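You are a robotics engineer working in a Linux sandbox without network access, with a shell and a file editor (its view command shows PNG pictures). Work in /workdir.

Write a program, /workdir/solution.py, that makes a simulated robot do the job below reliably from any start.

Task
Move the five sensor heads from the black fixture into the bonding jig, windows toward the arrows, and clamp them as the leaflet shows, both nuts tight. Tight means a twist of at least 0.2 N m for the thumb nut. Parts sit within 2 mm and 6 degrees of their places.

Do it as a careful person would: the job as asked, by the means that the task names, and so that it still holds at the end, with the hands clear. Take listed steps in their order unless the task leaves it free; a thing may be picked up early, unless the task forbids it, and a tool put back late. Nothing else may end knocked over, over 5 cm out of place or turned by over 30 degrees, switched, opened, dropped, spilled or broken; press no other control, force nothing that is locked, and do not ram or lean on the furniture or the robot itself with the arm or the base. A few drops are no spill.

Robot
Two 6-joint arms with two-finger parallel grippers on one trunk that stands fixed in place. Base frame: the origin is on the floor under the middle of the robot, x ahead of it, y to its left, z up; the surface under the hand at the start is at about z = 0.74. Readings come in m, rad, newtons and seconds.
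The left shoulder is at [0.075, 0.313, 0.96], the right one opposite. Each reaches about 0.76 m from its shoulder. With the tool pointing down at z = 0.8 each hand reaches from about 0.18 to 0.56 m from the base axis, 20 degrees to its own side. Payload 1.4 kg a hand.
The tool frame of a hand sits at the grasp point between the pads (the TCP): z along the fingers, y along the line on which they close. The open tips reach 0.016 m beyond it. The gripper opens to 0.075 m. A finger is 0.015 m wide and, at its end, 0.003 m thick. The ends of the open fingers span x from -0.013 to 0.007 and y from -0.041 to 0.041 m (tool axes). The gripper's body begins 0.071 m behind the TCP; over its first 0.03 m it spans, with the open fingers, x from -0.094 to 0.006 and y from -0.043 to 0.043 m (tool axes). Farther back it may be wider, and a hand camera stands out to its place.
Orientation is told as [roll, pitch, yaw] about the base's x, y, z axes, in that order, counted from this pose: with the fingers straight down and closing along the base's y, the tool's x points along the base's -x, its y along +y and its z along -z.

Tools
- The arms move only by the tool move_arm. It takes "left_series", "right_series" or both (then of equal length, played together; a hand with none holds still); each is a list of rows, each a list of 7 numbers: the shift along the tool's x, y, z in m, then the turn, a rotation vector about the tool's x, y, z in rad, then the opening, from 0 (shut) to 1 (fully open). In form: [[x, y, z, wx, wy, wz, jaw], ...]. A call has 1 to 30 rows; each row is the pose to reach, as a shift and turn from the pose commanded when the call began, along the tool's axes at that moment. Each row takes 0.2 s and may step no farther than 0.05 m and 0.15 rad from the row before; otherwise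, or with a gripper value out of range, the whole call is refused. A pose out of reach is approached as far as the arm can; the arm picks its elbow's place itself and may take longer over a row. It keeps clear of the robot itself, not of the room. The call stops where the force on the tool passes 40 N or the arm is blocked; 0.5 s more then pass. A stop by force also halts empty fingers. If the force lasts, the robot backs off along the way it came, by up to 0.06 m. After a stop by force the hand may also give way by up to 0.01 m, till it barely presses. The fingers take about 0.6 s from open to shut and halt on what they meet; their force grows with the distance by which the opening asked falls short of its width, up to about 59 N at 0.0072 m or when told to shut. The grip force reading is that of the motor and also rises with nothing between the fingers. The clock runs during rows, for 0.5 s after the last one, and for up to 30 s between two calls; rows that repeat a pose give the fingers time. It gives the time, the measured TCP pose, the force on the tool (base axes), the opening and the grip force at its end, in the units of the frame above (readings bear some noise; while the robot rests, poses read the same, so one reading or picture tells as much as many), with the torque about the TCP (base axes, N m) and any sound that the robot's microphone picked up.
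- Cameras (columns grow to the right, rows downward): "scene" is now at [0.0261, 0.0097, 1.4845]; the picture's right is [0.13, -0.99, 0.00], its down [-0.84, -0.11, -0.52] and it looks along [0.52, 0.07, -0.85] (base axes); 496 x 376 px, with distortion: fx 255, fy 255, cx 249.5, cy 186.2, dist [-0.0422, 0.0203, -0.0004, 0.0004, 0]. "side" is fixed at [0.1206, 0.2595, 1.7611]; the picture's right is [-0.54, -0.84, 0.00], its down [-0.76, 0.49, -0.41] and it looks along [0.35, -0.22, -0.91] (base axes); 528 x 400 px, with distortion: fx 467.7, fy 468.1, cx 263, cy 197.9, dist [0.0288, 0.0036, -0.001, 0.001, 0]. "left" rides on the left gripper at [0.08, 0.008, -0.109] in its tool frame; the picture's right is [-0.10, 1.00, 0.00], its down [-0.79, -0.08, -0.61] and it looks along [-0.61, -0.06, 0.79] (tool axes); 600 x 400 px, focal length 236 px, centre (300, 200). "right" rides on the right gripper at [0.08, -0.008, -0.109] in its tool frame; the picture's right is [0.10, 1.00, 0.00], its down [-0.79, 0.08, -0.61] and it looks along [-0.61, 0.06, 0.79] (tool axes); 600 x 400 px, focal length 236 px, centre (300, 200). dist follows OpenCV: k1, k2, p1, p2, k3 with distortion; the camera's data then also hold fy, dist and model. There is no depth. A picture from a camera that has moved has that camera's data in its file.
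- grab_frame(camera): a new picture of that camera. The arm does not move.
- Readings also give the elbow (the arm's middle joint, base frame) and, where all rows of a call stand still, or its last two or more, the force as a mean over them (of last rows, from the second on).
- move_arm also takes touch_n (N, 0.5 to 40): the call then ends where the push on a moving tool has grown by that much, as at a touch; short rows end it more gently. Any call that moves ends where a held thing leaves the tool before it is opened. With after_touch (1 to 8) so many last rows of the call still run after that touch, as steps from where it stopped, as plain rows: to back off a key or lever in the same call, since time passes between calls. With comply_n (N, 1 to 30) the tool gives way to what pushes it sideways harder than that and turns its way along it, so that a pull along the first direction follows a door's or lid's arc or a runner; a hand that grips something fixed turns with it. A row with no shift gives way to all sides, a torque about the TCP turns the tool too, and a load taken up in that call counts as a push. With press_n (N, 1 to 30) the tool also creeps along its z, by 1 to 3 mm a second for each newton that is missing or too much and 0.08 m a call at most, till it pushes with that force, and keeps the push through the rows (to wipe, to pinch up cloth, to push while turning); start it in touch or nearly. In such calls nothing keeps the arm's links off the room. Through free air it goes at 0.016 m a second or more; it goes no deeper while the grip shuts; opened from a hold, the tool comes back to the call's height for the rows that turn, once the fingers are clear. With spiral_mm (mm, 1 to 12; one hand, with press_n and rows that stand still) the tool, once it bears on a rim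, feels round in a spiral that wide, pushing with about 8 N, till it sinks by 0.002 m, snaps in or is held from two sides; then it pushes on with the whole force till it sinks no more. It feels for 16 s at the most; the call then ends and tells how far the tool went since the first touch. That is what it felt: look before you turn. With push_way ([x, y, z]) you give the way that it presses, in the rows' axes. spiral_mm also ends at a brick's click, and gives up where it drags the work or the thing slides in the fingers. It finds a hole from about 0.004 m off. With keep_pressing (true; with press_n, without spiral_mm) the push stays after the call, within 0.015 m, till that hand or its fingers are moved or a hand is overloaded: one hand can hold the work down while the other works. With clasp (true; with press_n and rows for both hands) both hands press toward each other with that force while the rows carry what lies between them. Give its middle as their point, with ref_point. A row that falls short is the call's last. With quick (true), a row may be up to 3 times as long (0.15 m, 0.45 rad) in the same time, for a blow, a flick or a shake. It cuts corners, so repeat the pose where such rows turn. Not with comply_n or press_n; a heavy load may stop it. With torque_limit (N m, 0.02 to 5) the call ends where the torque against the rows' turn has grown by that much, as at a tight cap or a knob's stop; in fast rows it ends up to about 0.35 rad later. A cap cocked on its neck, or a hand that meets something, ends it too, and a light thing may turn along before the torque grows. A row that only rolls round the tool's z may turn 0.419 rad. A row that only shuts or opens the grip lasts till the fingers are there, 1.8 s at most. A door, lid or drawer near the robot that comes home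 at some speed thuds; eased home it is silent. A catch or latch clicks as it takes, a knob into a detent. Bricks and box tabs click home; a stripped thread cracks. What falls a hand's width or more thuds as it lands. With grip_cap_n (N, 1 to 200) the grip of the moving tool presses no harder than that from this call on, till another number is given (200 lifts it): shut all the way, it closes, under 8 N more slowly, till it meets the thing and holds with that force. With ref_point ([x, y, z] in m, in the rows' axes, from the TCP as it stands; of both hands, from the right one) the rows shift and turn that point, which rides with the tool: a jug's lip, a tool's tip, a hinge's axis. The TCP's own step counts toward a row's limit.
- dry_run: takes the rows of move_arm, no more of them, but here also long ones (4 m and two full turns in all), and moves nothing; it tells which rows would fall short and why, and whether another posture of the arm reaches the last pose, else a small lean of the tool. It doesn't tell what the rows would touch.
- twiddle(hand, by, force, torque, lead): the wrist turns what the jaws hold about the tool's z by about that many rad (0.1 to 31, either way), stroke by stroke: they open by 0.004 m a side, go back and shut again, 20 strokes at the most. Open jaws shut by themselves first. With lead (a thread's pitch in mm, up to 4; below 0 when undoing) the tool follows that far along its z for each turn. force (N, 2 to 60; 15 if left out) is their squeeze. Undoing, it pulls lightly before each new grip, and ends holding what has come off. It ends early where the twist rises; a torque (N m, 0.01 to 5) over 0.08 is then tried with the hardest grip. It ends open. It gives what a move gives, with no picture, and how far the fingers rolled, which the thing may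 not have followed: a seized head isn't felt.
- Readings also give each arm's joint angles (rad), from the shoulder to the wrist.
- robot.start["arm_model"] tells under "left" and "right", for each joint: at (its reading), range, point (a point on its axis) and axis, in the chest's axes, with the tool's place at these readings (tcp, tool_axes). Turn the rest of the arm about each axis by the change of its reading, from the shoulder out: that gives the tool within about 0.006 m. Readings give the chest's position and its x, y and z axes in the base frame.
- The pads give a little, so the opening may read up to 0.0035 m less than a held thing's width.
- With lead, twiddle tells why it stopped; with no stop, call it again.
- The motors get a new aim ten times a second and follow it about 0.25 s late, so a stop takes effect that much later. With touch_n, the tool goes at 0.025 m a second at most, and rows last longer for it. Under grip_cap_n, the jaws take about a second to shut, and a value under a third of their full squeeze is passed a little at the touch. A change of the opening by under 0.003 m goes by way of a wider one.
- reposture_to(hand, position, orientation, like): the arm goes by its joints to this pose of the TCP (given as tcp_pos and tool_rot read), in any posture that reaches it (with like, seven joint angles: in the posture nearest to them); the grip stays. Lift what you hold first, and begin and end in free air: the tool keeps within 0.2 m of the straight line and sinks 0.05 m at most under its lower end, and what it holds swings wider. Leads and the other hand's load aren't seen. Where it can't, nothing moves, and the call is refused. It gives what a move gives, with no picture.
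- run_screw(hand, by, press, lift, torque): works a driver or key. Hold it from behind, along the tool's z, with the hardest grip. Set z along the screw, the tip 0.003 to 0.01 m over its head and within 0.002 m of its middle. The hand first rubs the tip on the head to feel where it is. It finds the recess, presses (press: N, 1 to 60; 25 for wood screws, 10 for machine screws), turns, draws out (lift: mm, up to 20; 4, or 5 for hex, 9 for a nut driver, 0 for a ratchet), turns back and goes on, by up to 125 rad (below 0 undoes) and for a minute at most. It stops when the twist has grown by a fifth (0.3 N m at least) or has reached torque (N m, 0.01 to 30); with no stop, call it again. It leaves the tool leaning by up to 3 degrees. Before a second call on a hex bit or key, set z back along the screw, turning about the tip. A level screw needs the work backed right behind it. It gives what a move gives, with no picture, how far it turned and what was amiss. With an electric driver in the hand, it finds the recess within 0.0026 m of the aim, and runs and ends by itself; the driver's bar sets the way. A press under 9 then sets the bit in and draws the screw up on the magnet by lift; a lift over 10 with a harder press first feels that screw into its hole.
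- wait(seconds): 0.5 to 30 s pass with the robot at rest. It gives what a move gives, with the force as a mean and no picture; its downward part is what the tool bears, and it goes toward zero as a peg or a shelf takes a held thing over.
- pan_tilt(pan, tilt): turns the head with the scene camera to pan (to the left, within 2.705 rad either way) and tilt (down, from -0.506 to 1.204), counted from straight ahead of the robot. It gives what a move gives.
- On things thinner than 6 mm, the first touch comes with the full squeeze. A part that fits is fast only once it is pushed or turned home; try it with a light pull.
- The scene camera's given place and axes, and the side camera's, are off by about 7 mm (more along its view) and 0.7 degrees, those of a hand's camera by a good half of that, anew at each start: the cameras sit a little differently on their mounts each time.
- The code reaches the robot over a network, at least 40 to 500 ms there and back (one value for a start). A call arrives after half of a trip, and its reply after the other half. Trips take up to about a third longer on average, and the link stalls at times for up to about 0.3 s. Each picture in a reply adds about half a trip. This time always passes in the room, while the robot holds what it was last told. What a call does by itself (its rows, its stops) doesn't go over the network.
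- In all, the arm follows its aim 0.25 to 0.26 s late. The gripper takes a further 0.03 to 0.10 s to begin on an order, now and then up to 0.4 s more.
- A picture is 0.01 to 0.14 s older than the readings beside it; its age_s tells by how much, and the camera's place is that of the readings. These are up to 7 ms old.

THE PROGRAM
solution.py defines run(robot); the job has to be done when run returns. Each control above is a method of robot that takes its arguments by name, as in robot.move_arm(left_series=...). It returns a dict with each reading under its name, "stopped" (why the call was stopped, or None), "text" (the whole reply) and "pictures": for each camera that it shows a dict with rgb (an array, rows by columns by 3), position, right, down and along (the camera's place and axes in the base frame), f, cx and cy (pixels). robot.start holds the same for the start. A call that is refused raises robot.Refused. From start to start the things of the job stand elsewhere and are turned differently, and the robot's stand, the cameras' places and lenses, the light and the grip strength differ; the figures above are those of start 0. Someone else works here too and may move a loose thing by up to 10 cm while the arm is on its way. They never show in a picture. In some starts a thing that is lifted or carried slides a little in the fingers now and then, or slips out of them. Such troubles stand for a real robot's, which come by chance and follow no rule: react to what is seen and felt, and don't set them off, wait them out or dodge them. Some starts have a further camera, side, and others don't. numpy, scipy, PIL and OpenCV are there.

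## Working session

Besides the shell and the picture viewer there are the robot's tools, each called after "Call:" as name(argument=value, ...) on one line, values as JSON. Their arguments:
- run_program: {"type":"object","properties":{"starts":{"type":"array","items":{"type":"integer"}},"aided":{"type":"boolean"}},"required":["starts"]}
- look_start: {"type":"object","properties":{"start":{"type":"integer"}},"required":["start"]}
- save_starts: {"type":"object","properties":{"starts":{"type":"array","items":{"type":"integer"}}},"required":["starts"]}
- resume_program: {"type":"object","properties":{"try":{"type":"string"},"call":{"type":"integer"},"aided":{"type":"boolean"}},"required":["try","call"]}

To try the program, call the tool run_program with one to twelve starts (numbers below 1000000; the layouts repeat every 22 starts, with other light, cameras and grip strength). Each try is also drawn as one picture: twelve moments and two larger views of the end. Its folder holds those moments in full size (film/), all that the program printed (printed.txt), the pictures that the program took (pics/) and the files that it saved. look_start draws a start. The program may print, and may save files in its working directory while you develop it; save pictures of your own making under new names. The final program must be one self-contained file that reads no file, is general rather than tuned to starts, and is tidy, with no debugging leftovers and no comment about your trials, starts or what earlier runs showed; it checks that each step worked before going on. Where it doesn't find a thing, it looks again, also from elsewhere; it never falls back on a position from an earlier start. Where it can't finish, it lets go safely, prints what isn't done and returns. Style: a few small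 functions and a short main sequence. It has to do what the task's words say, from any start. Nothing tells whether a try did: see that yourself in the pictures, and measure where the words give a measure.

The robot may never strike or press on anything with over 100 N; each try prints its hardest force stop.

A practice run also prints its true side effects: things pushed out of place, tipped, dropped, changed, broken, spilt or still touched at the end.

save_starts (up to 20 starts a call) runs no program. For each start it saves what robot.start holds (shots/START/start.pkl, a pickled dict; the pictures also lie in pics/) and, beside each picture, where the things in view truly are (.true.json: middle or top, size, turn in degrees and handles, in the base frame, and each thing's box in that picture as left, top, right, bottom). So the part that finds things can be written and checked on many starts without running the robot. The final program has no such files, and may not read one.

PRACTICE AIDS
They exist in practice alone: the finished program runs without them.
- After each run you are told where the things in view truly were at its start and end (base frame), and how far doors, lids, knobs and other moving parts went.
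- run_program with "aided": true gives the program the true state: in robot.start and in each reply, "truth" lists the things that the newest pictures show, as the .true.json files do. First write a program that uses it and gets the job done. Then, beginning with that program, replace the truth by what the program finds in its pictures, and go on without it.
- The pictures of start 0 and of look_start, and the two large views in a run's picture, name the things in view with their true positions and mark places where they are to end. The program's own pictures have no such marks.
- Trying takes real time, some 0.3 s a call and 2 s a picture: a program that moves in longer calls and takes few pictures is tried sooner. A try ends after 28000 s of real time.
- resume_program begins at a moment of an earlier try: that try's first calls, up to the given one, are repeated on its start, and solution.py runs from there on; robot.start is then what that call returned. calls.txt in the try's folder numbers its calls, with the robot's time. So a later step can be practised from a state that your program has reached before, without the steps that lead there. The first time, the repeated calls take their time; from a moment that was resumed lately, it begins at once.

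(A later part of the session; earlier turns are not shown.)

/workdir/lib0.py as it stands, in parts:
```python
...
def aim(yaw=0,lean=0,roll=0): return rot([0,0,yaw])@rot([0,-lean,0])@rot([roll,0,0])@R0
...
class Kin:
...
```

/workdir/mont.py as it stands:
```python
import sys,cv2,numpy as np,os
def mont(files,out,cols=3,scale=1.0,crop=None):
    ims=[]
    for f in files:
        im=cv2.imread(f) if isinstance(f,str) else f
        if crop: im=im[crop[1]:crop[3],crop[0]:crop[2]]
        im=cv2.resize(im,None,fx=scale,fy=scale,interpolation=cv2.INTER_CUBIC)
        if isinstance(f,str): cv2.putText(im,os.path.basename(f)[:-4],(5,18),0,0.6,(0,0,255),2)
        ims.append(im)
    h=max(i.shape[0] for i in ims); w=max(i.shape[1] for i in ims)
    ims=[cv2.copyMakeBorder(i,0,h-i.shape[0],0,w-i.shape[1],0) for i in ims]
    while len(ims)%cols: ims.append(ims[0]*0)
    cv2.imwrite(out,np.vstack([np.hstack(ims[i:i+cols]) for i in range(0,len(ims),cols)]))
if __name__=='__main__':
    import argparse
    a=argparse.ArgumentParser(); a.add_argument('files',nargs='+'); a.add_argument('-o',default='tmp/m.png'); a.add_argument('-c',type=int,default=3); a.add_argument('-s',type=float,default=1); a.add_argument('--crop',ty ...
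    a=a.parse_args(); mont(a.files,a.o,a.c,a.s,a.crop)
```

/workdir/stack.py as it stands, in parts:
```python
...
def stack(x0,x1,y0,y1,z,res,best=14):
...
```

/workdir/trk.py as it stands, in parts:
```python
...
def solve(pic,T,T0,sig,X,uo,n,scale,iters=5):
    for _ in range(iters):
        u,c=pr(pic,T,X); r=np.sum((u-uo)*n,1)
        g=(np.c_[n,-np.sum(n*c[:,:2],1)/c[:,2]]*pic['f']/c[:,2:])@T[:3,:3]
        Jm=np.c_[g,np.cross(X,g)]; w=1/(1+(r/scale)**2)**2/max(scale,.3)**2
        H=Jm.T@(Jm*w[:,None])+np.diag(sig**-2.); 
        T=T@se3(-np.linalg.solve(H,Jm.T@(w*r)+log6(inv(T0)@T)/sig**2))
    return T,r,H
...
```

View /workdir/tmp/m.png

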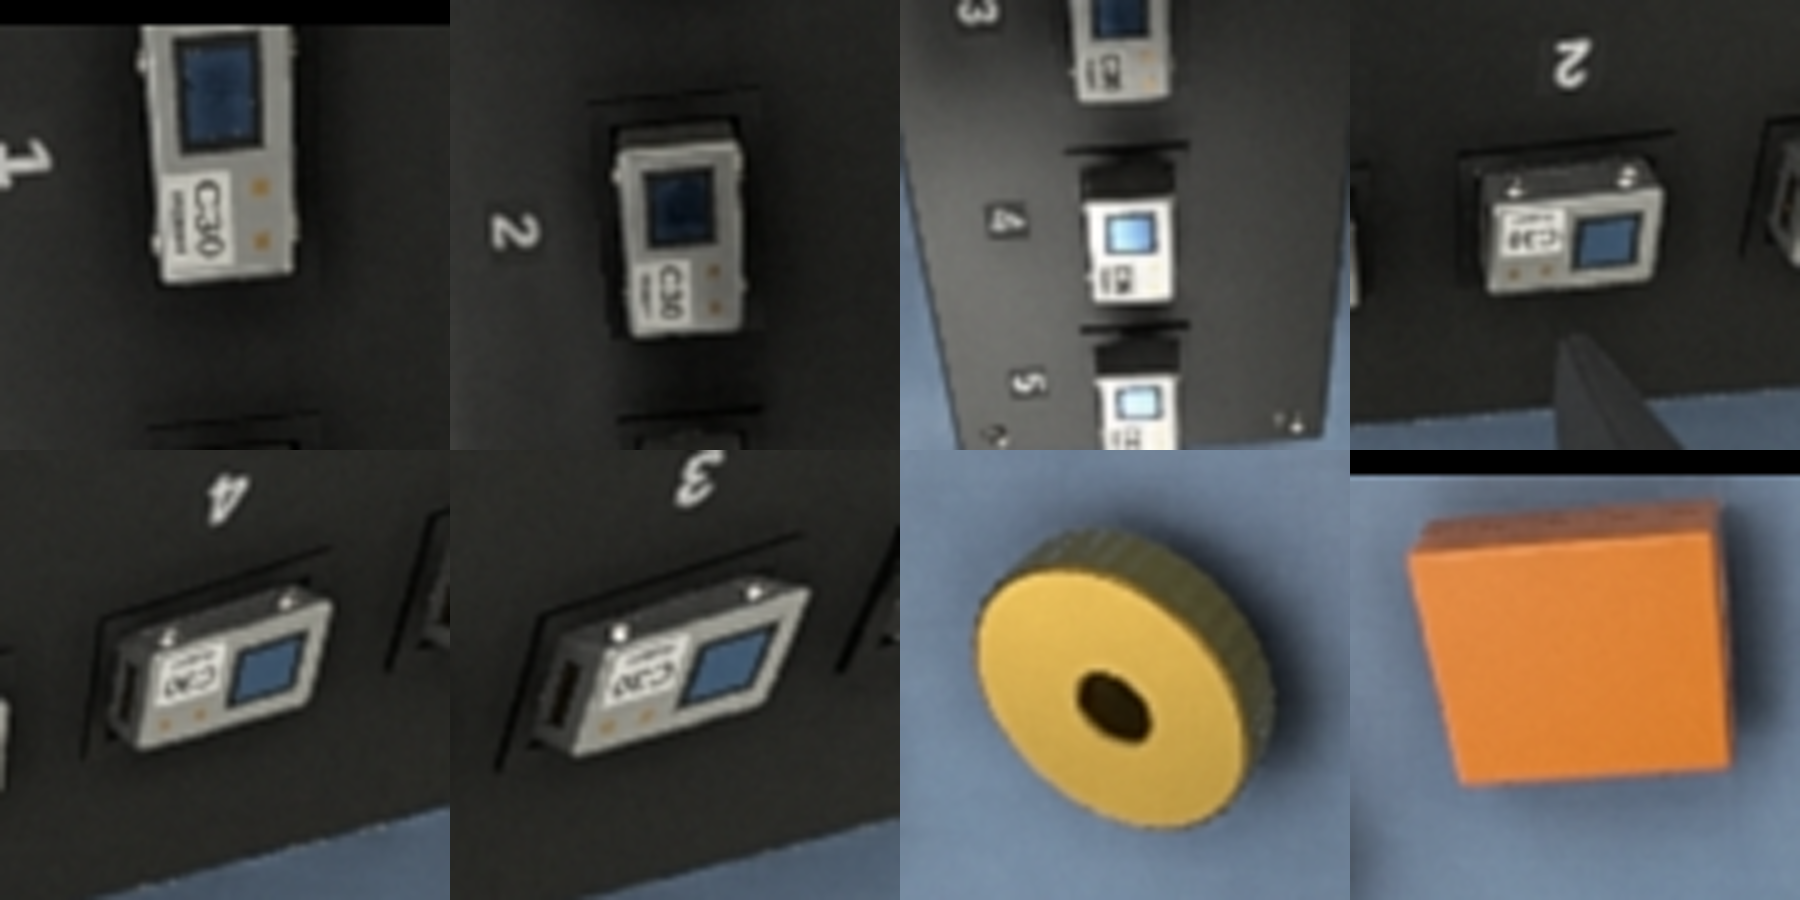

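```bash
mkdir -p /workdir/src && cd /workdir && cat > src/a_geom.py <<'E'
"""Loads five sensor heads into the bonding jig and clamps them: heads, pads, bar, thumb nuts.

All places are told in the jig's frame: the origin is the middle of its plate's top, the arrows
point along -x, z is up. Poses are 4 x 4 matrices; units are m, rad, N and s.
"""
import itertools

import cv2
import numpy as np
from numpy.linalg import inv, norm
from scipy.spatial.transform import Rotation

MM, DEG = 1e-3, np.pi / 180
EX, EY, EZ = np.eye(3)
TABLE = -12 * MM


class Trouble(Exception):
    """A step did not work."""


# ---------------------------------------------------------------- geometry

def pose(shift=(0, 0, 0), turn=(0, 0, 0)):
    T = np.eye(4)
    T[:3, :3], T[:3, 3] = cv2.Rodrigues(np.array(turn, float))[0], shift
    return T


def twist(T):
    """The shift and rotation vector of a pose."""
    return np.r_[T[:3, 3], Rotation.from_matrix(T[:3, :3]).as_rotvec()]


def apply(T, points):
    return np.asarray(points) @ T[:3, :3].T + T[:3, 3]


def flat(x, y, z, yaw=0.0):
    return pose((x, y, z), yaw * EZ)


def heading(T):
    return np.arctan2(T[1, 0], T[0, 0])


def downward(yaw, lean=0.0, roll=0.0):
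    """A tool that points down, leant away from its camera and rolled sideways."""
    return pose(turn=yaw * EZ) @ pose(turn=roll * EX) @ pose(turn=(np.pi - lean) * EY)


def spread(shift, turn):
    """Six tolerances from mm and degrees, each given for all axes or for x, y, z."""
    return np.r_[np.ones(3) * shift * MM, np.ones(3) * turn * DEG]

E
cat > tmp/k2.py <<'E'
import sys; sys.path.insert(0,'/workdir')
import lib0
exec(open('src/a_geom.py').read())
LINKS=[(0,0,0),(.02,0,0),(0,0,.264),(-.06,0,.245),(0,0,.074),(0,0,0)]
AXES=[EZ,EY,EY,EY,EX,EZ]
TIP=np.array([.044,0,.16635])
def fk(q):
    T=np.eye(4)
    for l,a,x in zip(LINKS,AXES,q): T=T@pose(l,a*x)
    return T@pose(TIP)
def ik(T):
    x,y,z=T[:3,3]-T[:3,:3]@TIP
    yaw=np.arctan2(y,x)
    M=pose(turn=-yaw*EZ)[:3,:3]@T[:3,:3]
    pitch=np.arctan2(M[0,2],M[2,2])%(2*np.pi)
    r,h=np.hypot(x,y)-.02-.074*np.sin(pitch),z-.074*np.cos(pitch)
    a,b=.264,np.hypot(.06,.245)
    c=(r*r+h*h-a*a-b*b)/(2*a*b)
    bend=np.arccos(c)
    sh=np.arctan2(r,h)-np.arctan2(b*np.sin(bend),a+b*c)
    el=bend+np.arctan2(.06,.245)
    return np.array([yaw,sh,el,pitch-sh-el,-np.arcsin(M[1,2]),np.arctan2(M[1,0],M[1,1])])
for side,g in(('left',1),('right',-1)):
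    q=np.array([.3,.9,1.1,.7,1.8,.5]); p,R=lib0.Kin(side).fk(q)
    u=np.array([-g*q[0],q[1],q[2],q[3],-g*(q[4]-np.pi/2),-g*q[5]])
    T=fk(u); print(T[:3,3]+[.06,.3*g,.96]-p,np.abs(T[:3,:3]-R).max(),ik(T)-u)
print(np.abs(downward(.3,.2)[:3,:3]-lib0.aim(.3,.2)).max())
import pickle
for s in range(0,22,3):
    st=pickle.load(open(f'shots/{s}/start.pkl','rb')); print(st['chest position'],st['chest axes'],st['head pan, tilt'],list(st['pictures']), st['pictures']['left']['f'],st['pictures']['right']['f'],st['pictures']['scene']['f'],st['pictures']['scene']['rgb'].shape,st['left_tcp_pos'],st['right_tcp_pos'])
print(st.keys()); print(st['arm_model'])
E
python3 tmp/k2.py
```

```text
[-0.  0.  0.] 3.3306690738754696e-16 [ 0. -0.  0. -0.  0.  0.]
[-0. -0.  0.] 3.3306690738754696e-16 [ 0. -0.  0. -0. -0. -0.]
3.0531133177191805e-16
[0.0001, -0.0002, 0.9598] [[1.0, 0.0004, 0.0], [-0.0004, 1.0, 0.0], [0.0, 0.0, 1.0]] [0.133, 1.019] ['scene', 'right', 'left', 'side'] 235.6 235.6 255.0 (376, 496, 3) [0.2393, 0.4886, 0.9725] [0.3148, -0.1098, 0.9759]
[-0.0001, 0.0003, 0.96] [[1.0, 0.0004, 0.0], [-0.0004, 1.0, 0.0], [0.0, 0.0, 1.0]] [0.01, 1.028] ['scene', 'right', 'left', 'side'] 235.6 235.6 205.5 (376, 496, 3) [0.311, 0.1143, 0.9761] [0.2918, -0.1595, 0.9754]
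[-0.0002, -0.0001, 0.9603] [[1.0, 0.0004, 0.0], [-0.0004, 1.0, 0.0], [0.0, 0.0, 1.0]] [0.044, 1.011] ['scene', 'right', 'left', 'side'] 235.6 235.6 232.0 (376, 496, 3) [0.2604, 0.4663, 1.0266] [0.3056, -0.1297, 0.9757]
[0.0, 0.0001, 0.9601] [[1.0, 0.0, 0.0], [0.0, 1.0, 0.0], [0.0, 0.0, 1.0]] [0.002, 1.047] ['scene', 'right', 'left', 'side'] 235.6 235.6 252.8 (376, 496, 3) [0.3007, 0.1409, 0.9761] [0.2536, -0.4688, 0.9731]
[-0.0001, 0.0001, 0.9599] [[1.0, 0.0004, 0.0], [-0.0004, 1.0, 0.0], [0.0, 0.0, 1.0]] [-0.04, 0.991] ['scene', 'right', 'left', 'side'] 235.6 235.6 235.2 (376, 496, 3) [0.2549, 0.4762, 0.9757] [0.301, -0.1398, 0.9751]
[0.0002, 0.0, 0.9601] [[1.0, 0.0004, 0.0], [-0.0004, 1.0, 0.0], [0.0, 0.0, 1.0]] [-0.072, 0.869] ['scene', 'right', 'left', 'side'] 235.6 235.6 241.8 (376, 496, 3) [0.2563, 0.4728, 0.9732] [0.2654, -0.4519, 0.9712]
[-0.0001, 0.0001, 0.9599] [[1.0, 0.0004, 0.0], [-0.0004, 1.0, 0.0], [0.0, 0.0, 1.0]] [-0.115, 1.018] ['scene', 'right', 'left', 'side'] 235.6 235.6 214.2 (376, 496, 3) [0.3039, 0.1354, 0.9754] [0.307, -0.1259, 0.9758]
[0.0001, 0.0001, 0.9599] [[1.0, 0.0004, 0.0], [-0.0004, 1.0, 0.0], [0.0, 0.0, 1.0]] [0.051, 1.058] ['scene', 'right', 'left', 'side'] 235.6 235.6 225.3 (376, 496, 3) [0.2561, 0.4661, 0.9734] [0.3178, -0.1, 0.9761]
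dict_keys(['stopped', 'text', 'time', 'left_tcp_pos', 'left_tool_rot', 'left_force', 'left_wrist_torque', 'left_finger_gap', 'left_finger_force', 'left_joint angles', 'left_elbow', 'right_tcp_pos', 'right_tool_rot', 'right_force', 'right_wrist_torque', 'right_finger_gap', 'right_finger_force', 'right_joint angles', 'right_elbow', 'chest position', 'chest axes', 'head pan, tilt', 'pictures', 'arm_model'])
{'left': {'at': [-0.59882, 0.09407, 0.0, 1.75807, 1.30917, 1.58179, -0.58835], 'range': [[-2.58309, 3.01942], [-1.53589, 2.05949], [0.0, 0.0], [0.03491, 3.05433], [-1.53589, 1.53589], [0.03491, 3.10669], [-2.05949, 2.05949]], 'point': [[0.06, 0.3, -0.0409], [0.0765, 0.3113, 0.0], [0.0765, 0.3113, 0.0], [0.097, 0.3252, 0.2628], [0.3052, 0.4673, 0.2525], [0.3366, 0.4887, 0.1777], [0.3032, 0.4664, 0.1432]], 'axis': [[0.0, 0.0, -1.0], [-0.5637, 0.826, 0.0], [0.0, 0.0, 0.0], [-0.5637, 0.826, 0.0], [-0.5637, 0.826, 0.0], [0.8259, 0.5635, -0.0197], [0.0225, 0.0019, 0.9997]], 'slides': [False, False, False, False, False, False, False], 'tcp': [0.2563, 0.4657, 0.0132], 'tool_axes': [[-0.9997, -0.0104, 0.0225], [-0.0104, 0.9999, -0.0017], [-0.0225, -0.0019, -0.9997]]}, 'right': {'at': [0.58748, 0.34418, 0.0, 1.43501, 1.35699, 1.57359, 0.57299], 'range': [[-2.58309, 3.01942], [-1.53589, 2.05949], [0.0, 0.0], [0.03491, 3.05433], [-1.53589, 1.53589], [0.03491, 3.10669], [-2.05949, 2.05949]], 'point': [[0.06, -0.3, -0.0409], [0.0766, -0.2889, 0.0], [0.0766, -0.2889, 0.0], [0.1508, -0.2395, 0.2485], [0.3606, -0.0998, 0.2565], [0.3938, -0.0777, 0.1828], [0.3612, -0.0995, 0.1472]], 'axis': [[0.0, 0.0, 1.0], [-0.5543, 0.8323, 0.0], [0.0, 0.0, 0.0], [-0.5543, 0.8323, 0.0], [-0.5543, 0.8323, 0.0], [-0.8323, -0.5543, -0.0054], [0.0061, 0.0007, -1.0]], 'slides': [False, False, False, False, False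, False, False], 'tcp': [0.318, -0.1001, 0.016], 'tool_axes': [[-0.9999, -0.0146, -0.0061], [-0.0146, 0.9999, 0.0006], [0.0061, 0.0007, -1.0]]}}
```

```bash
cd /workdir && cat > src/b_vision.py <<'E'
def block(length, width, low, high):
    """The corners of an upright box about the z axis."""
    return np.array(list(itertools.product((-length / 2, length / 2), (-width / 2, width / 2), (low, high))))


def solid(points):
    """The bounding planes of the convex body around some points."""
    return np.unique(ConvexHull(points).equations.round(7), axis=0)


def outside(planes, points):
    return (points @ planes[:, :3].T + planes[:, 3]).max(-1)


def hidden(planes, eye, points, margin):
    """Which points a body, grown by margin, hides from the eye."""
    a = planes[:, :3] @ eye + planes[:, 3] - margin
    b = points @ planes[:, :3].T + planes[:, 3] - margin
    t = a / np.where(a == b, 1e-12, a - b)
    return np.where(a >= b, t, 0).max(1).clip(0) < np.where(a < b, t, 1).min(1).clip(None, 1)


# ---------------------------------------------------------------- what the things look like

BLUER, GREENER, BRIGHTER, ANY = np.array([-1., 0, 1]), np.array([-.5, 1, -.5]), np.ones(3) / 3, np.zeros(3)
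EDGE, OUTLINE, CREASE = (0, 1, 1), (0, 1, 0), (0, 0, 1)


def line(a, b, faces, tint, shown, step):
    """Samples along an edge (in mm): place, direction, the normals of its two faces, the change of
    colour on its way out, and whether it shows when none, one or both of the faces do."""
    a, b = np.array(a, float), np.array(b, float)
    n = max(1, int(norm(b - a) / step))
    return [np.r_[(a + (b - a) * (k + .5) / n) * MM, (b - a) / norm(b - a), *faces, tint, shown] for k in range(n)]


def prism(corners, top, bottom=None, tint=ANY, shown=EDGE, step=2.0):
    """The edges of an upright prism on a counter-clockwise polygon; without bottom, of its top alone."""
    ring = np.array(corners, float)
    sides = np.roll(ring, -1, 0) - ring
    normals = np.c_[sides[:, 1], -sides[:, 0], 0 * ring[:, 0]] / norm(sides, axis=1)[:, None]
    rows = []
    for a, b, n, before in zip(ring, ring + sides, normals, np.roll(normals, 1, 0)):
        rows += line([*a, top], [*b, top], (EZ, n), tint, shown, step)
        if bottom is not None:
            rows += line([*a, bottom], [*b, bottom], (-EZ, n), tint, shown, step)
            rows += line([*a, bottom], [*a, top], (before, n), tint, OUTLINE, step)
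    return rows


def oblong(length, width, x=0.0, y=0.0):
    return [(x + i * length / 2, y + j * width / 2) for i, j in ((-1, -1), (1, -1), (1, 1), (-1, 1))]


def circle(radius, x=0.0, y=0.0, n=24):
    a = np.arange(n) * 2 * np.pi / n
    return np.c_[x + radius * np.cos(a), y + radius * np.sin(a)]


POCKETS = np.arange(-2, 3) * 36.0
STUDS = np.array([-108.0, 108.0])
JIG_EDGES = np.array(
    prism(oblong(94.8, 268.3), 0, tint=BLUER, step=6)
    + prism(oblong(35.7, 183.6), 3.8, tint=-BRIGHTER, step=6)
    + [row for y in POCKETS
       for row in prism([(-31.5, y), (-21.3, y - 5.58), (-21.3, y + 5.58)], 0, tint=-BLUER, step=3)])


# ---------------------------------------------------------------- pictures

class Picture:
    """A camera's picture, with the camera's pose and the bodies that stand in its view."""

    def __init__(self, data, camera, screens=()):
        self.rgb = data["rgb"].astype(np.float32)
        self.camera, self.screens = camera, list(screens)
        self.focal = np.array([data["f"], data.get("fy", data["f"])])
        self.centre = np.array([data["cx"], data["cy"]])
        self.lens = data.get("dist", np.zeros(5))

    def project(self, points):
        """The pixels of points, and which of them lie in the picture."""
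        c = apply(inv(self.camera), points)
        x, y = np.moveaxis(c[..., :2] / np.maximum(c[..., 2:], 1e-3), -1, 0).clip(-2, 2)
        k1, k2, p1, p2, k3 = self.lens
        r = x * x + y * y
        g = 1 + r * (k1 + r * (k2 + r * k3))
        px = np.stack([x * g + 2 * p1 * x * y + p2 * (r + 2 * x * x),
                       y * g + 2 * p2 * x * y + p1 * (r + 2 * y * y)], -1) * self.focal + self.centre
        return px, (px > 3).all(-1) & (px < np.array(self.rgb.shape[1::-1]) - 4).all(-1)

    def colours(self, px):
        px = px.astype(np.float32)
        return cv2.remap(self.rgb, px[..., 0], px[..., 1], cv2.INTER_CUBIC).clip(0, 255)

    def showing(self, edges, T, margin):
        """The edge samples of a thing at T that the camera can see."""
        eye, points = self.camera[:3, 3], apply(T, edges[:, :3])
        back = apply(inv(T), eye) - edges[:, :3]
        faces = ((back * edges[:, 6:9]).sum(1) > 0).astype(int) + ((back * edges[:, 9:12]).sum(1) > 0)
        keep = (edges[np.arange(len(edges)), 15 + faces] > 0) & self.project(points)[1]
        for planes in self.screens:
            keep &= ~hidden(planes, eye, points, margin)
        edges = edges[keep]
        edges[(faces[keep] == 2) & (edges[:, 16] > 0) & edges[:, 12:15].any(1), 12:15] *= 1
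        return edges

    def find_edges(self, edges, T, reach):
        """For each sample: its normal in the picture, the nearest fitting edge along it, and if there is one."""
        px, ahead, out = (self.project(apply(T, edges[:, :3] + 1e-4 * d))[0]
                          for d in (0, edges[:, 3:6], edges[:, 6:9] + edges[:, 9:12]))
        along = (ahead - px) / (norm(ahead - px, axis=1)[:, None] + 1e-12)
        normal = along[:, ::-1] * (1, -1)
        normal *= np.where((normal * (out - px)).sum(1) < 0, -1, 1)[:, None]
        s = np.arange(-reach - 1, reach + 1.1, .5)
        grid = px[:, None] + s[:, None] * normal[:, None]
        profile = np.mean([self.colours(grid + k * along[:, None]) for k in (-1, 0, 1)], 0)
        rise = norm(profile[:, 2:] - profile[:, :-2], axis=2)
        shade = np.log(profile + 12)
        tinted = ((shade[:, 2:] - shade[:, :-2]) * edges[:, None, 12:15]).sum(2) > .025
        tinted |= ~edges[:, 12:15].any(1)[:, None]
        a, b, c = rise[:, :-2], rise[:, 1:-1], rise[:, 2:]
        score = np.sqrt(b) * ((b >= a) & (b > c) & (b > 6) & tinted[:, 1:-1]) * np.exp(-(s[2:-2] / reach) ** 2)
        offset = s[2:-2] + .25 * (a - c) / np.minimum(a - 2 * b + c, -1e-6)
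        found = px + offset[np.arange(len(px)), score.argmax(1)][:, None] * normal
        return normal, found, score.max(1) > 0

    def fit(self, edges, guess, sigma, reaches=(6, 3, 2, 1.5), margin=MM):
        """The pose near guess at which a thing's edges match the picture, and the share that does."""
        T, share = guess, 0.0
        for reach in reaches:
            seen = self.showing(edges, T, margin)
            if len(seen) < 10:
                return guess, 0.0
            normal, found, good = self.find_edges(seen, T, reach)
            for _ in range(4):
                miss = ((self.project(apply(T, seen[:, :3]))[0] - found) * normal).sum(1)
                M = inv(self.camera) @ T
                c = apply(M, seen[:, :3])
                g = np.c_[normal, -(normal * c[:, :2]).sum(1) / c[:, 2]] @ M[:3, :3] * self.focal[0] / c[:, 2:]
                J, scale = np.c_[g, np.cross(seen[:, :3], g)], reach / 3
                w = good / (scale * (1 + (miss / scale) ** 2)) ** 2
                step = np.linalg.solve(J.T @ (J * w[:, None]) + np.diag(sigma ** -2),
                                       J.T @ (w * miss) + twist(inv(guess) @ T) / sigma ** 2)
                T = T @ pose(-step[:3], -step[3:])
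            share = np.mean(good & (np.abs(miss) < .7))
        return T, share

E
sed -i 's/^from scipy.spatial.transform import Rotation/from scipy.spatial import ConvexHull\nfrom scipy.spatial.transform import Rotation/' src/a_geom.py
cat > tmp/t1.py <<'E'
import sys,pickle,time; sys.path.insert(0,'/workdir')
from mont import mont
for f in('a_geom','b_vision'): exec(open(f'src/{f}.py').read())
np.set_printoptions(precision=2,suppress=True,linewidth=200)
o=pickle.load(open('tmp/obs0.pkl','rb')); print(type(o),len(o),o[0].keys())
g=pickle.load(open('tmp/good.pkl','rb')); print(len(g),g[0].keys())
E
python3 tmp/t1.py; ls -la tmp/*.pkl
```

```text
<class 'list'> 149 dict_keys(['tag', 'side', 'q', 'qc', 'r', 'T', 'cam', 'n', 'H'])
50 dict_keys(['T', 'side', 'q', 'qc', 'qr', 'r', 'truth', 'pic'])
-rw-r--r-- 1 agent agent 36350650 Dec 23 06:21 tmp/good.pkl
-rw-r--r-- 1 agent agent    47767 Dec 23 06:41 tmp/layouts.pkl
-rw-r--r-- 1 agent agent   420141 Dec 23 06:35 tmp/obs0.pkl
-rw-r--r-- 1 agent agent   419644 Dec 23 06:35 tmp/obs12.pkl
```

```bash
cd /workdir && cat > src/c_arm.py <<'E'
# ---------------------------------------------------------------- the arms

LINKS = [(0, 0, 0), (.02, 0, 0), (0, 0, .264), (-.06, 0, .245), (0, 0, .074), (0, 0, 0)]
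AXES = np.array([EZ, EY, EY, EY, EX, EZ])
REACH = np.array([.044, 0, .16635])
LOWEST, HIGHEST = np.array([-2, -1.5, .36, -1.52, -1.5, -2.04]), np.array([2, 2, 3, 1.52, 1.5, 2.04])
FRICTION = np.array([8, 32, 18, 17, 15, 16]) * 1e-3
JITTER = np.array([2.5, 4, 4, 3, 2, 2]) * 1e-3
ERRORS = np.r_[[.04] * 6, [.03] * 6, [.003] * 6, spread(1, 1), spread(np.array([15, 15, 4]), np.array([.4, .4, 2]))]


def forward(q):
    """The tool's pose at joint angles q, and how it moves (in its own axes) with each joint."""
    T, joints = np.eye(4), []
    for link, axis, angle in zip(LINKS, AXES, q):
        T = T @ pose(link, axis * angle)
        joints.append(np.r_[T[:3, 3], T[:3, :3] @ axis])
    T = T @ pose(REACH)
    places, axes = np.hsplit(np.array(joints), 2)
    return T, np.hstack([np.cross(axes, T[:3, 3] - places) @ T[:3, :3], axes @ T[:3, :3]]).T


def backward(T):
    """The joint angles of a tool pose, elbow up; out of reach, the arm is stretched toward it."""
    x, y, z = T[:3, 3] - T[:3, :3] @ REACH
    yaw = np.arctan2(y, x)
    M = flat(0, 0, 0, -yaw) @ T
    pitch = np.arctan2(M[0, 2], M[2, 2]) % (2 * np.pi)
    out, up = np.hypot(x, y) - .02 - .074 * np.sin(pitch), z - .074 * np.cos(pitch)
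    upper, fore = .264, np.hypot(.06, .245)
    bend = np.arccos(np.clip((out ** 2 + up ** 2 - upper ** 2 - fore ** 2) / (2 * upper * fore), -1, 1))
    shoulder = np.arctan2(out, up) - np.arctan2(fore * np.sin(bend), upper + fore * np.cos(bend))
    elbow = bend + np.arctan2(.06, .245)
    return np.array([yaw, shoulder, elbow, pitch - shoulder - elbow, -np.arcsin(M[1, 2]), np.arctan2(M[1, 0], M[1, 1])])


def carried(T):
    """Turns a small motion of a frame into that of a frame that rides on it at T."""
    R = T[:3, :3].T
    return np.block([[R, R @ np.cross(np.eye(3), T[:3, 3]).T], [0 * R, R]])


def levers(q):
    """How far the weight of the hand hangs out from each joint."""
    T, J = forward(q)
    return -(T[:3, :3] @ (carried(pose((-.03, 0, -.1))) @ J)[:3])[2]

E
cat > dv.py <<'E'
import sys,pickle,time,glob,os; sys.path.insert(0,'/workdir')
from mont import mont
for f in sorted(glob.glob('/workdir/src/*.py')): exec(compile(open(f).read(),f,'exec'))
np.set_printoptions(precision=2,suppress=True,linewidth=200)
def camT(pic):
    R=np.array([pic['right'],pic['down'],pic['along']]).T
    u,_,v=np.linalg.svd(R); T=np.eye(4); T[:3,:3]=u@v; T[:3,3]=pic['position']; return T
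def tw(T): return twist(T)/spread(1,1)
def overlay(pic,items,s=3,box=None,margin=MM,gamma=1):
    im=cv2.resize((255*(pic.rgb[...,::-1]/255)**gamma).astype(np.uint8),None,fx=s,fy=s,interpolation=cv2.INTER_CUBIC)
    allp=[]
    for (E,T),col in zip(items,itertools.cycle([(0,0,255),(0,255,0),(255,0,255),(0,255,255)])):
        X=pic.showing(E,T,margin)[:,:3] if E.shape[1]>3 else E
        if len(X)==0: continue
        px=pic.project(apply(T,X))[0]; allp.append(px)
        for p in (px+.5)*s-.5:
            if np.abs(p).max()<9000: cv2.circle(im,(int(p[0]*16),int(p[1]*16)),14,col,-1,cv2.LINE_AA,4)
    if box:
        c=(allp[-1].min(0)+allp[-1].max(0))/2*s if allp else np.array([300,200])*s
        im=cv2.getRectSubPix(im,(box[0]*s,box[1]*s),(float(round(c[0]))+.5,float(round(c[1]))+.5))
    return im
def label(im,t): cv2.putText(im,t,(5,18),0,.55,(0,0,255),2); return im
E
cat > tmp/t2.py <<'E'
exec(open('dv.py').read())
for st,y0 in((0,0),(12,.05)):
  o=pickle.load(open(f'tmp/obs{st}.pkl','rb'))
  for side,g in(('left',1),('right',-1)):
    un=lambda q:np.array([-g*q[0],q[1],q[2],q[3],-g*(q[4]-np.pi/2),-g*q[5]])
    O=[l for l in o if l['side']==side and l['tag']=='jig' and l['n']>70]
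    mount={'left':[0.08,0.008,-0.1103,-0.497,-0.548,1.601],'right':[0.08,-0.008,-0.1096,-0.534,-0.484,1.4148]}[side]
    C=pose(mount[:3],mount[3:])
    root=pose((.06-.5,.3*g-y0,.96-.752))
    def obs(l):
        T=l['T']
        return T if T[2,3]>0 and T[0,3]<0.05 and abs(T[2,2])<1 and (T[2,3]<.4) and False else T
    V=[(un(l['q']),np.clip((un(l['qc'])-un(l['q']))/FRICTION*2,-1,1),l['T']) for l in O]
    if st==0 and g==1: print(V[0][2], root@forward(V[0][0])[0]@C)
    def model(e,q,d):
        lv=levers(q); T,J=forward(q+e[:6]+e[6:12]*lv+e[12:18]*d); X=pose(e[18:21],e[21:24]); A=carried(X)@J
        return root@pose(e[24:27],e[27:30])@T@X,np.hstack([A,A*lv,A*d,np.eye(6),carried(T@X)])
    def fit(V,sig):
        e=np.zeros(30); w=1/spread(.7,.25)
        for _ in range(4):
            A=[np.diag(1/sig)];b=[-e/sig]
            for q,d,T in V:
                M,J=model(e,q,d); A.append(J*w[:,None]); b.append(twist(inv(M)@T@inv(C))*w)
            e=e+np.linalg.lstsq(np.vstack(A),np.concatenate(b))[0]
        return e
    def res(e,V):
        out=[]
        for q,d,T in V:
            M=model(e,q,d)[0]; r=tw(inv(M)@T@inv(C)); out.append(np.r_[M[:3,:3]@r[:3],M[:3,:3]@r[3:]])
        return np.array(out)
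    print(st,side,len(V))
    for name,k in(('all',[]),('nosag',range(6,12)),('noplay',range(12,18)),('norootrot',[27,28]),('notoolrot',[21,22,23])):
        sig=ERRORS.copy(); sig[18:21]=.004; sig[list(k)]=1e-7
        R=np.vstack([res(fit(V[i::3],sig),[v for j,v in enumerate(V) if j%3!=i]) for i in range(3)])
        e=fit(V,sig); print('  %-10s'%name,'cv',np.sqrt((R**2).mean(0)),'fit',res(e,V).std(0))
        if name=='all': print((e.reshape(5,6)*1000).round(1))
E
python3 tmp/t2.py
```

```text
Traceback (most recent call last):
  File "/workdir/tmp/t2.py", line 6, in <module>
    O=[l for l in o if l['side']==side and l['tag']=='jig' and l['n']>70]
                                                               ^^^^^^^^^
TypeError: '>' not supported between instances of 'tuple' and 'int'
```

```bash
cd /workdir && python3 -c "
import pickle
o=pickle.load(open('tmp/obs0.pkl','rb'))
print([l['n'] for l in o if l['tag']=='jig']); print(o[-1]['T'],o[-1]['cam'])"; sed -i "s/l\['n'\]>70/l['n'][0]>.6*l['n'][1]/" tmp/t2.py; python3 tmp/t2.py
```

```text
[(np.int64(185), np.int64(193)), (np.int64(208), np.int64(214)), (np.int64(164), np.int64(175)), (np.int64(173), np.int64(186)), (np.int64(195), np.int64(201)), (np.int64(127), np.int64(166)), (np.int64(199), np.int64(199)), (np.int64(169), np.int64(174)), (np.int64(192), np.int64(195)), (np.int64(197), np.int64(199)), (np.int64(207), np.int64(214)), (np.int64(184), np.int64(189)), (np.int64(185), np.int64(187)), (np.int64(191), np.int64(198)), (np.int64(118), np.int64(121)), (np.int64(198), np.int64(200)), (np.int64(200), np.int64(204)), (np.int64(193), np.int64(199)), (np.int64(200), np.int64(202)), (np.int64(165), np.int64(167)), (np.int64(191), np.int64(195)), (np.int64(128), np.int64(130)), (np.int64(211), np.int64(214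)), (np.int64(144), np.int64(171)), (np.int64(186), np.int64(189)), (np.int64(179), np.int64(212)), (np.int64(204), np.int64(214)), (np.int64(204), np.int64(212)), (np.int64(195), np.int64(207)), (np.int64(188), np.int64(205)), (np.int64(151), np.int64(168)), (np.int64(185), np.int64(196)), (np.int64(140), np.int64(144)), (np.int64(191), np.int64(194)), (np.int64(123), np.int64(129)), (np.int64(136), np.int64(140)), (np.int64(197), np.int64(202)), (np.int64(198), np.int64(210)), (np.int64(175), np.int64(178)), (np.int64(152), np.int64(153)), (np.int64(143), np.int64(147)), (np.int64(106), np.int64(109)), (np.int64(138), np.int64(161)), (np.int64(200), np.int64(213)), (np.int64(152), np.int64(157))]
[[-0.99919103 -0.02295046  0.03302374  0.4951879 ]
 [ 0.01384593  0.57463971  0.81828937 -0.16085174]
 [-0.03775687  0.81808464 -0.57385707  0.94647756]
 [ 0.          0.          0.          1.        ]] [[-0.99789177 -0.03008957  0.05750333  0.488     ]
 [ 0.03329272  0.52323217  0.8515396  -0.1689    ]
 [-0.05571005  0.8516588  -0.52112732  0.9486    ]
 [ 0.          0.          0.          1.        ]]
[[ 0.88  0.13  0.45  0.41]
 [ 0.46 -0.4  -0.79  0.23]
 [ 0.08  0.91 -0.41  0.9 ]
 [ 0.    0.    0.    1.  ]] [[ 0.87  0.18  0.45 -0.09]
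 [ 0.48 -0.42 -0.77  0.24]
 [ 0.05  0.89 -0.45  0.16]
 [ 0.    0.    0.    1.  ]]
0 left 24
  all        cv [20.59 18.28  8.68  1.53  2.57  0.73] fit [5.41 7.69 4.33 0.6  1.4  0.26]
[[  20.8 -462.  -212.2  554.2   27.2   35.5]
 [   0.   576.7 -333.2  -85.   -57.    -0.2]
 [  -5.3    3.5    0.7  -27.3   -6.4   -4.9]
 [ -32.2   -2.3  -88.1   22.     2.9    8.3]
 [ 552.2  -54.4  458.8  -31.5  -93.8   15.8]]
  nosag      cv [22.08 19.09  9.89  1.57  2.61  0.86] fit [5.81 7.84 5.83 0.62 1.35 0.39]
  noplay     cv [21.15 18.47  6.41  1.29  2.03  0.42] fit [6.75 8.33 3.41 0.51 1.03 0.18]
  norootrot  cv [21.46 18.84  7.38  1.32  2.3   0.71] fit [5.09 7.84 3.88 0.48 1.29 0.23]
  notoolrot  cv [16.31 18.22  9.35  1.12  2.15  0.77] fit [5.3  7.69 4.4  0.74 1.43 0.27]
0 right 21
  all        cv [21.39 21.61 11.76  1.35  1.33  1.23] fit [ 7.11 10.34  5.45  0.69  1.22  0.26]
[[ -31.8 -518.1 -283.9  719.    69.7  -72.6]
 [  -0.   528.3 -228.3  -56.   -11.3   -0.2]
 [   1.5    7.    -3.8  -29.3   -7.7   -1.3]
 [ -45.1   -4.4  -98.9  -23.6   -6.8  -10.3]
 [ 567.1   75.6  422.1   42.6  -33.4  -24.2]]
  nosag      cv [22.06 22.73 13.35  1.55  1.36  1.28] fit [ 6.88 11.04  7.36  0.84  0.96  0.36]
  noplay     cv [22.45 22.73  8.67  1.37  0.98  0.28] fit [ 8.21 10.94  3.98  0.69  1.01  0.23]
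  norootrot  cv [21.28 22.17  9.81  1.16  1.16  1.14] fit [ 7.01 10.39  5.21  0.54  1.17  0.26]
  notoolrot  cv [21.74 21.53 11.83  1.15  1.65  1.31] fit [ 7.1  10.21  5.49  0.69  1.33  0.25]
12 left 23
  all        cv [13.46 21.65 11.23  1.02  1.9   0.61] fit [5.44 7.77 5.42 0.82 1.33 0.31]
[[  11.  -629.5 -205.5  531.    90.4   10.5]
 [   0.   765.6 -288.    18.   -80.4   -1. ]
 [  -5.5    3.8   -5.1  -31.1    1.3   -6. ]
 [ -24.4   -0.2  -77.4  -10.8    9.9    2.5]
 [ 569.     4.8  463.4  -17.   -86.6    8.4]]
  nosag      cv [14.57 21.88 13.58  0.99  1.9   0.85] fit [5.85 7.9  7.15 0.55 1.05 0.55]
  noplay     cv [17.86 22.33  9.37  0.83  1.38  0.45] fit [6.74 7.98 4.58 0.7  1.15 0.23]
  norootrot  cv [12.74 21.76 10.7   0.94  1.69  0.47] fit [5.11 7.84 5.14 0.72 1.25 0.19]
  notoolrot  cv [13.6  21.69 11.05  0.92  1.71  0.59] fit [5.5  7.83 5.4  0.71 1.31 0.29]
12 right 21
  all        cv [23.74 26.84 11.84  1.28  1.27  1.38] fit [7.74 7.57 4.45 0.76 1.03 0.3 ]
[[ -40.4 -466.2 -263.   606.9   35.9  -77.7]
 [  -0.   501.3 -256.   -56.5   10.1    0.6]
 [  -5.1    4.7   -1.8  -22.1   -5.2   -1.3]
 [ -45.1   -6.3 -116.8  -30.3    3.4   -9.6]
 [ 544.5  131.6  426.8   50.3  -43.5  -30.7]]
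  nosag      cv [24.77 28.58 13.93  1.43  1.48  1.47] fit [7.31 8.57 6.38 0.88 0.72 0.29]
  noplay     cv [22.34 22.43  8.98  1.34  0.95  0.28] fit [8.25 7.95 3.8  0.74 0.97 0.22]
  norootrot  cv [23.45 27.73 10.1   1.07  0.97  1.33] fit [7.52 7.7  4.28 0.5  0.97 0.23]
  notoolrot  cv [23.87 26.79 11.75  1.03  1.47  1.42] fit [7.76 7.32 4.55 0.73 1.18 0.3 ]
```

```bash
cd /workdir && cat > tmp/t3.py <<'E'
exec(open('dv.py').read())
FING=[solid(apply(pose((0,s*.012,0)),np.array([[.007,-.008,.018],[.007,.008,.018],[-.004,.008,.018],[-.004,-.008,.018],[.01,-.03,-.06],[.01,.03,-.06],[-.07,.03,-.06],[-.07,-.03,-.06]]))) for s in(0,)]
def register(pic,wide):
    best=(None,0)
    tries=[(0,0)] if not wide else sorted(itertools.product(range(-2,3),repeat=2),key=norm)
    for a,b in tries:
        guess=pic.camera@pose(turn=(a*.05,b*.05,0))@inv(pic.camera)
        T,s=pic.fit(JIG_EDGES,guess,spread(20,6),(12,12,8,4,2,1.5))
        if s>best[1]: best=T,s
        if s>.85: break
    return best
out={}
for st,y0 in((0,0),(12,.05)):
  log=pickle.load(open(f'runs/007_start{st}/log.pkl','rb')); out[st]=[]
  for l in log:
    if l['tag']!='jig': continue
    side=l['side']; g=1 if side=='left' else -1
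    un=lambda q:np.array([-g*q[0],q[1],q[2],q[3],-g*(q[4]-np.pi/2),-g*q[5]])
    B=pose((-.5,-y0,-.752)); tool=B@pose((.06,.3*g,.96))@forward(un(l['q']))[0]
    F=solid(apply(tool,np.array([[.009,-.014,.02],[.009,.014,.02],[-.004,.014,.02],[-.004,-.014,.02],[.01,-.04,-.06],[.01,.04,-.06],[-.07,.04,-.06],[-.07,-.04,-.06]])))
    pic=Picture(l['pic'],B@camT(l['pic']),[F]); t=time.time()
    T,s=register(pic,True)
    cam=inv(T)@pic.camera
    print(st,side,'%.2f %.2fs'%(s,time.time()-t),tw(inv(pic.camera)@cam))
    out[st].append(dict(side=side,q=un(l['q']),qc=un(l['qc']),cam=cam,share=s,pic=l['pic'],F=[solid(apply(inv(T)@tool,np.array([[.009,-.014,.02],[.009,.014,.02],[-.004,.014,.02],[-.004,-.014,.02],[.01,-.04,-.06],[.01,.04,-.06],[-.07,.04,-.06],[-.07,-.04,-.06]])))],truth=l['truth']))
pickle.dump(out,open('tmp/views.pkl','wb'))
E
python3 tmp/t3.py | awk '{print}' | cut -c1-90 | column -c 200
```

```text
bash: column: command not found
```

```bash
cd /workdir && python3 tmp/t3.py | paste - - | cut -c1-200
```

```text
0 left 0.81 0.35s [-3.31 -6.34  8.58 -2.1  -0.5   0.1 ]	0 left 0.87 0.02s [-6.72 -5.13  6.57 -2.59 -0.71  2.03]
0 left 0.97 0.02s [-2.02 -5.26  3.12 -1.43 -2.25 -1.11]	0 left 0.91 0.07s [-5.77 -1.69  5.32 -1.71 -0.75  1.83]
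0 left 0.91 0.02s [-6.1  -1.83  5.47 -1.86 -0.63  2.04]	0 left 0.97 0.02s [-4.   -9.73  5.49 -3.   -1.36  0.08]
0 left 0.68 0.42s [ 2.54 -8.6   6.8  -2.29 -1.1  -0.68]	0 left 0.98 0.02s [-0.14 -5.98  3.87 -1.1  -2.59 -1.31]
0 left 0.94 0.02s [-5.52 -6.12  5.41 -2.11 -0.58  1.32]	0 left 0.98 0.02s [-3.73 -7.97  5.11 -2.62 -1.48  0.06]
0 left 0.96 0.02s [-5.49 -8.22  6.29 -2.59 -1.75  0.28]	0 left 0.97 0.03s [-2.65 -5.93  3.47 -1.11 -2.31 -1.13]
0 left 0.92 0.02s [-7.25 -6.6   6.89 -2.66 -0.67  1.47]	0 left 0.98 0.02s [-3.02 -8.05  4.1  -2.18 -1.89 -0.48]
0 left 0.92 0.07s [-6.14 -5.25  5.9  -2.55 -1.13  1.44]	0 left 0.97 0.02s [-6.06 -6.13  5.14 -2.25 -1.51  0.39]
0 left 0.99 0.02s [-3.61 -9.16  5.33 -2.7  -1.53  0.03]	0 left 0.95 0.02s [-1.91 -5.5   3.31 -0.49 -2.16 -1.32]
0 left 0.95 0.02s [-8.11 -9.35  6.24 -2.99 -0.72  0.8 ]	0 left 0.98 0.02s [-0.59 -6.51  4.75 -1.32 -2.46 -1.09]
0 left 0.97 0.02s [-4.86 -7.35  5.39 -2.28 -0.6   0.83]	0 left 0.94 0.07s [-5.48 -6.93  5.57 -2.69 -1.29  0.97]
0 left 0.97 0.02s [-6.31 -7.17  4.57 -2.27 -1.66  0.21]	0 left 0.99 0.03s [-3.14 -8.41  4.74 -1.76 -2.54 -0.7 ]
0 left 0.78 0.43s [-0.82 -1.96  5.55 -1.48 -1.23  0.42]	0 right 0.98 0.07s [-4.75 -0.31 15.5  -0.48 -1.55 -4.49]
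0 right 0.73 0.47s [-6.99  1.54 14.61  2.09 -1.52 -4.07]	0 right 0.95 0.07s [-3.63  2.69 11.45  2.4  -1.24 -3.  ]
0 right 0.97 0.07s [-4.39  2.08 13.23  0.83 -2.   -3.78]	0 right 0.85 0.04s [-3.41  0.65 13.46  1.71 -1.72 -3.77]
0 right 0.75 0.46s [-6.66  0.66 14.33  2.16 -1.15 -3.73]	0 right 0.72 0.44s [-7.69 -2.96 12.47  1.31 -1.2  -4.43]
0 right 0.94 0.07s [-7.86 -0.05 11.66  2.95 -1.29 -3.21]	0 right 0.99 0.03s [-5.82  0.42  8.3   3.65  1.02  0.04]
0 right 0.99 0.07s [-2.45 -0.14 12.84  0.11 -1.63 -4.33]	0 right 1.00 0.01s [-8.37  4.88  9.78  3.82  2.39  1.08]
0 right 0.98 0.03s [-4.9  -3.25  5.02  3.56  0.01 -1.72]	0 right 1.00 0.01s [-5.32 -0.8   7.85  3.9   1.15  0.02]
0 right 0.90 0.07s [-5.51 -2.96 17.62 -1.14 -1.64 -4.69]	0 right 0.95 0.08s [-3.55 -3.03 16.06 -1.07 -1.41 -4.86]
0 right 0.94 0.02s [-4.76  0.83  9.11  3.4   1.01  0.43]	0 right 0.99 0.01s [-9.17  5.3   8.19  4.07  1.87 -0.04]
0 right 0.98 0.02s [-1.27 -0.6  12.16  0.68 -1.96 -4.04]	0 right 0.94 0.01s [-5.24 -0.63  7.56  3.82  0.47 -0.11]
0 right 1.00 0.03s [-5.03 -0.91  8.17  3.38  0.26 -1.53]	0 right 0.97 0.01s [-6.71  4.04  9.32  4.41  1.62  0.43]
0 right 0.94 0.01s [-8.54  2.22 10.39  2.82  2.66  2.14]	0 right 0.99 0.01s [-8.9   1.61  9.2   2.85  2.89  1.71]
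0 right 0.94 0.09s [-6.61 -2.13 17.96 -0.75 -1.51 -4.81]	0 right 1.00 0.02s [-6.86  2.67  8.67  3.68  1.51  0.27]
12 left 0.78 0.38s [ -7.46 -36.68 -16.64  -6.44   1.49   0.89]	12 left 0.90 0.21s [-5.04 -2.86  1.89 -6.7   0.22  3.01]
12 left 0.95 0.16s [ 0.59  1.67 -5.24 -2.6  -3.54 -3.61]	12 left 0.94 0.24s [-2.83  4.98  2.18 -5.72  0.47  3.44]
12 left 0.93 0.25s [-2.45  3.91  0.96 -5.83  0.51  3.49]	12 left 0.99 0.11s [-0.09 -9.38 -0.5  -6.46 -2.07 -1.05]
12 left 0.72 0.46s [-0.57  3.02  3.03 -4.65  1.63  4.66]	12 left 0.97 0.08s [ 4.89  0.6  -5.8  -1.36 -4.01 -3.83]
12 left 0.98 0.24s [-3.42  0.55  1.85 -6.07 -0.1   1.66]	12 left 0.99 0.10s [-1.23 -4.83 -0.45 -5.96 -1.97 -1.1 ]
12 left 0.98 0.11s [-1.65 -5.15  0.77 -5.95 -2.16 -1.  ]	12 left 0.97 0.09s [ 0.5   1.28 -5.34 -1.75 -3.65 -3.71]
12 left 0.95 0.26s [-4.54 -2.16  2.05 -6.57 -0.17  1.53]	12 left 0.97 0.20s [-0.04 -0.2  -3.65 -6.   -3.31 -2.72]
12 left 0.94 0.28s [-5.42 -1.53 -0.02 -5.98 -0.84  1.51]	12 left 0.97 0.15s [-5.71  1.59  0.88 -5.76 -1.7  -0.56]
12 left 0.99 0.11s [-0.23 -6.07 -1.04 -5.89 -1.98 -1.25]	12 left 0.94 0.09s [ 0.16  3.83 -6.87  0.19 -2.97 -4.06]
12 left 0.98 0.11s [-4.94 -8.    1.15 -6.45 -0.93 -0.11]	12 left 0.98 0.09s [ 3.92 -0.6  -3.7  -2.22 -3.87 -3.56]
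12 left 1.00 0.09s [-3.07 -3.13  1.8  -6.22 -0.33  0.56]	12 left 0.96 0.23s [-3.01 -0.54  0.11 -6.28 -1.03  0.46]
12 left 1.00 0.15s [-5.11 -1.94 -0.43 -5.71 -2.24 -0.96]	12 left 0.99 0.21s [ 1.47 -3.19 -2.59 -3.47 -3.87 -2.96]
12 left 0.82 0.47s [-0.83  3.81  2.2  -5.52  0.71  3.73]	12 right 0.96 0.02s [-1.88 -1.53 -3.65 -1.03  0.53 -0.52]
12 right 0.76 0.50s [ 0.33  2.26 -3.23 -0.31 -0.05 -0.84]	12 right 0.94 0.02s [ 2.04 -1.95 -2.76 -1.18 -0.05 -1.12]
12 right 0.97 0.02s [-1.3  -1.94 -2.68 -1.16  0.44 -0.58]	12 right 0.90 0.02s [ 0.58 -1.36 -2.94 -0.87  0.49 -0.73]
12 right 0.73 0.49s [-0.2   0.84 -2.74 -0.43  0.26 -0.72]	12 right 0.74 0.46s [ 0.49  0.55 -3.15 -0.39  0.06 -0.86]
12 right 0.92 0.02s [ 1.22 -0.73 -2.98 -0.62  0.22 -1.13]	12 right 0.96 0.02s [ 2.97  2.92 -0.59  0.21  0.14 -1.53]
12 right 0.97 0.02s [-0.78 -2.78 -4.57 -1.1   0.9  -0.67]	12 right 0.99 0.02s [ 1.03  9.01  1.02  1.57  0.38 -1.3 ]
12 right 0.92 0.02s [ 2.57 -0.29 -2.46 -0.51 -0.12 -1.57]	12 right 1.00 0.02s [ 3.32  1.99  0.36  0.4   0.09 -1.58]
12 right 0.97 0.02s [-1.7  -1.3  -3.15 -0.99  0.4  -0.47]	12 right 0.97 0.02s [-0.15 -3.62 -4.63 -0.9   0.62 -0.77]
12 right 0.94 0.02s [ 3.19  4.84 -0.15  0.5   0.18 -1.8 ]	12 right 1.00 0.01s [ 1.81  5.43 -1.05  0.68 -0.22 -1.34]
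12 right 0.99 0.02s [-0.04 -5.3  -2.95 -1.42  0.69 -0.8 ]	12 right 0.90 0.01s [ 1.92  2.57 -2.08  0.55 -0.17 -1.57]
12 right 0.95 0.02s [ 4.62 -2.08 -1.01 -0.98 -0.11 -2.25]	12 right 1.00 0.01s [ 1.82  4.82 -0.62  0.85  0.09 -1.56]
12 right 0.93 0.02s [-0.62  8.16  1.73  1.52  0.6  -0.96]	12 right 1.00 0.01s [-1.7   8.09 -0.17  1.65  0.54 -0.64]
12 right 0.97 0.02s [-0.41 -1.48 -3.06 -0.89  0.24 -0.57]	12 right 0.97 0.01s [ 2.6   5.3   0.21  0.63  0.09 -1.57]
```

```bash
cd /workdir && cat > tmp/t4.py <<'E'
exec(open('dv.py').read())
V=pickle.load(open('tmp/views.pkl','rb'))
ims=[]
for st in V:
    for v in V[st]:
        if v['share']<.8: ims.append(label(overlay(Picture(v['pic'],v['cam'],v['F']),[(JIG_EDGES,np.eye(4))],s=2)[:500],'%d %.2f'%(st,v['share'])))
mont(ims[:1]+ims[2:3]+ims[5:9],'tmp/m.png',2,.8)
E
python3 tmp/t4.py
```

```text
(no output)
```

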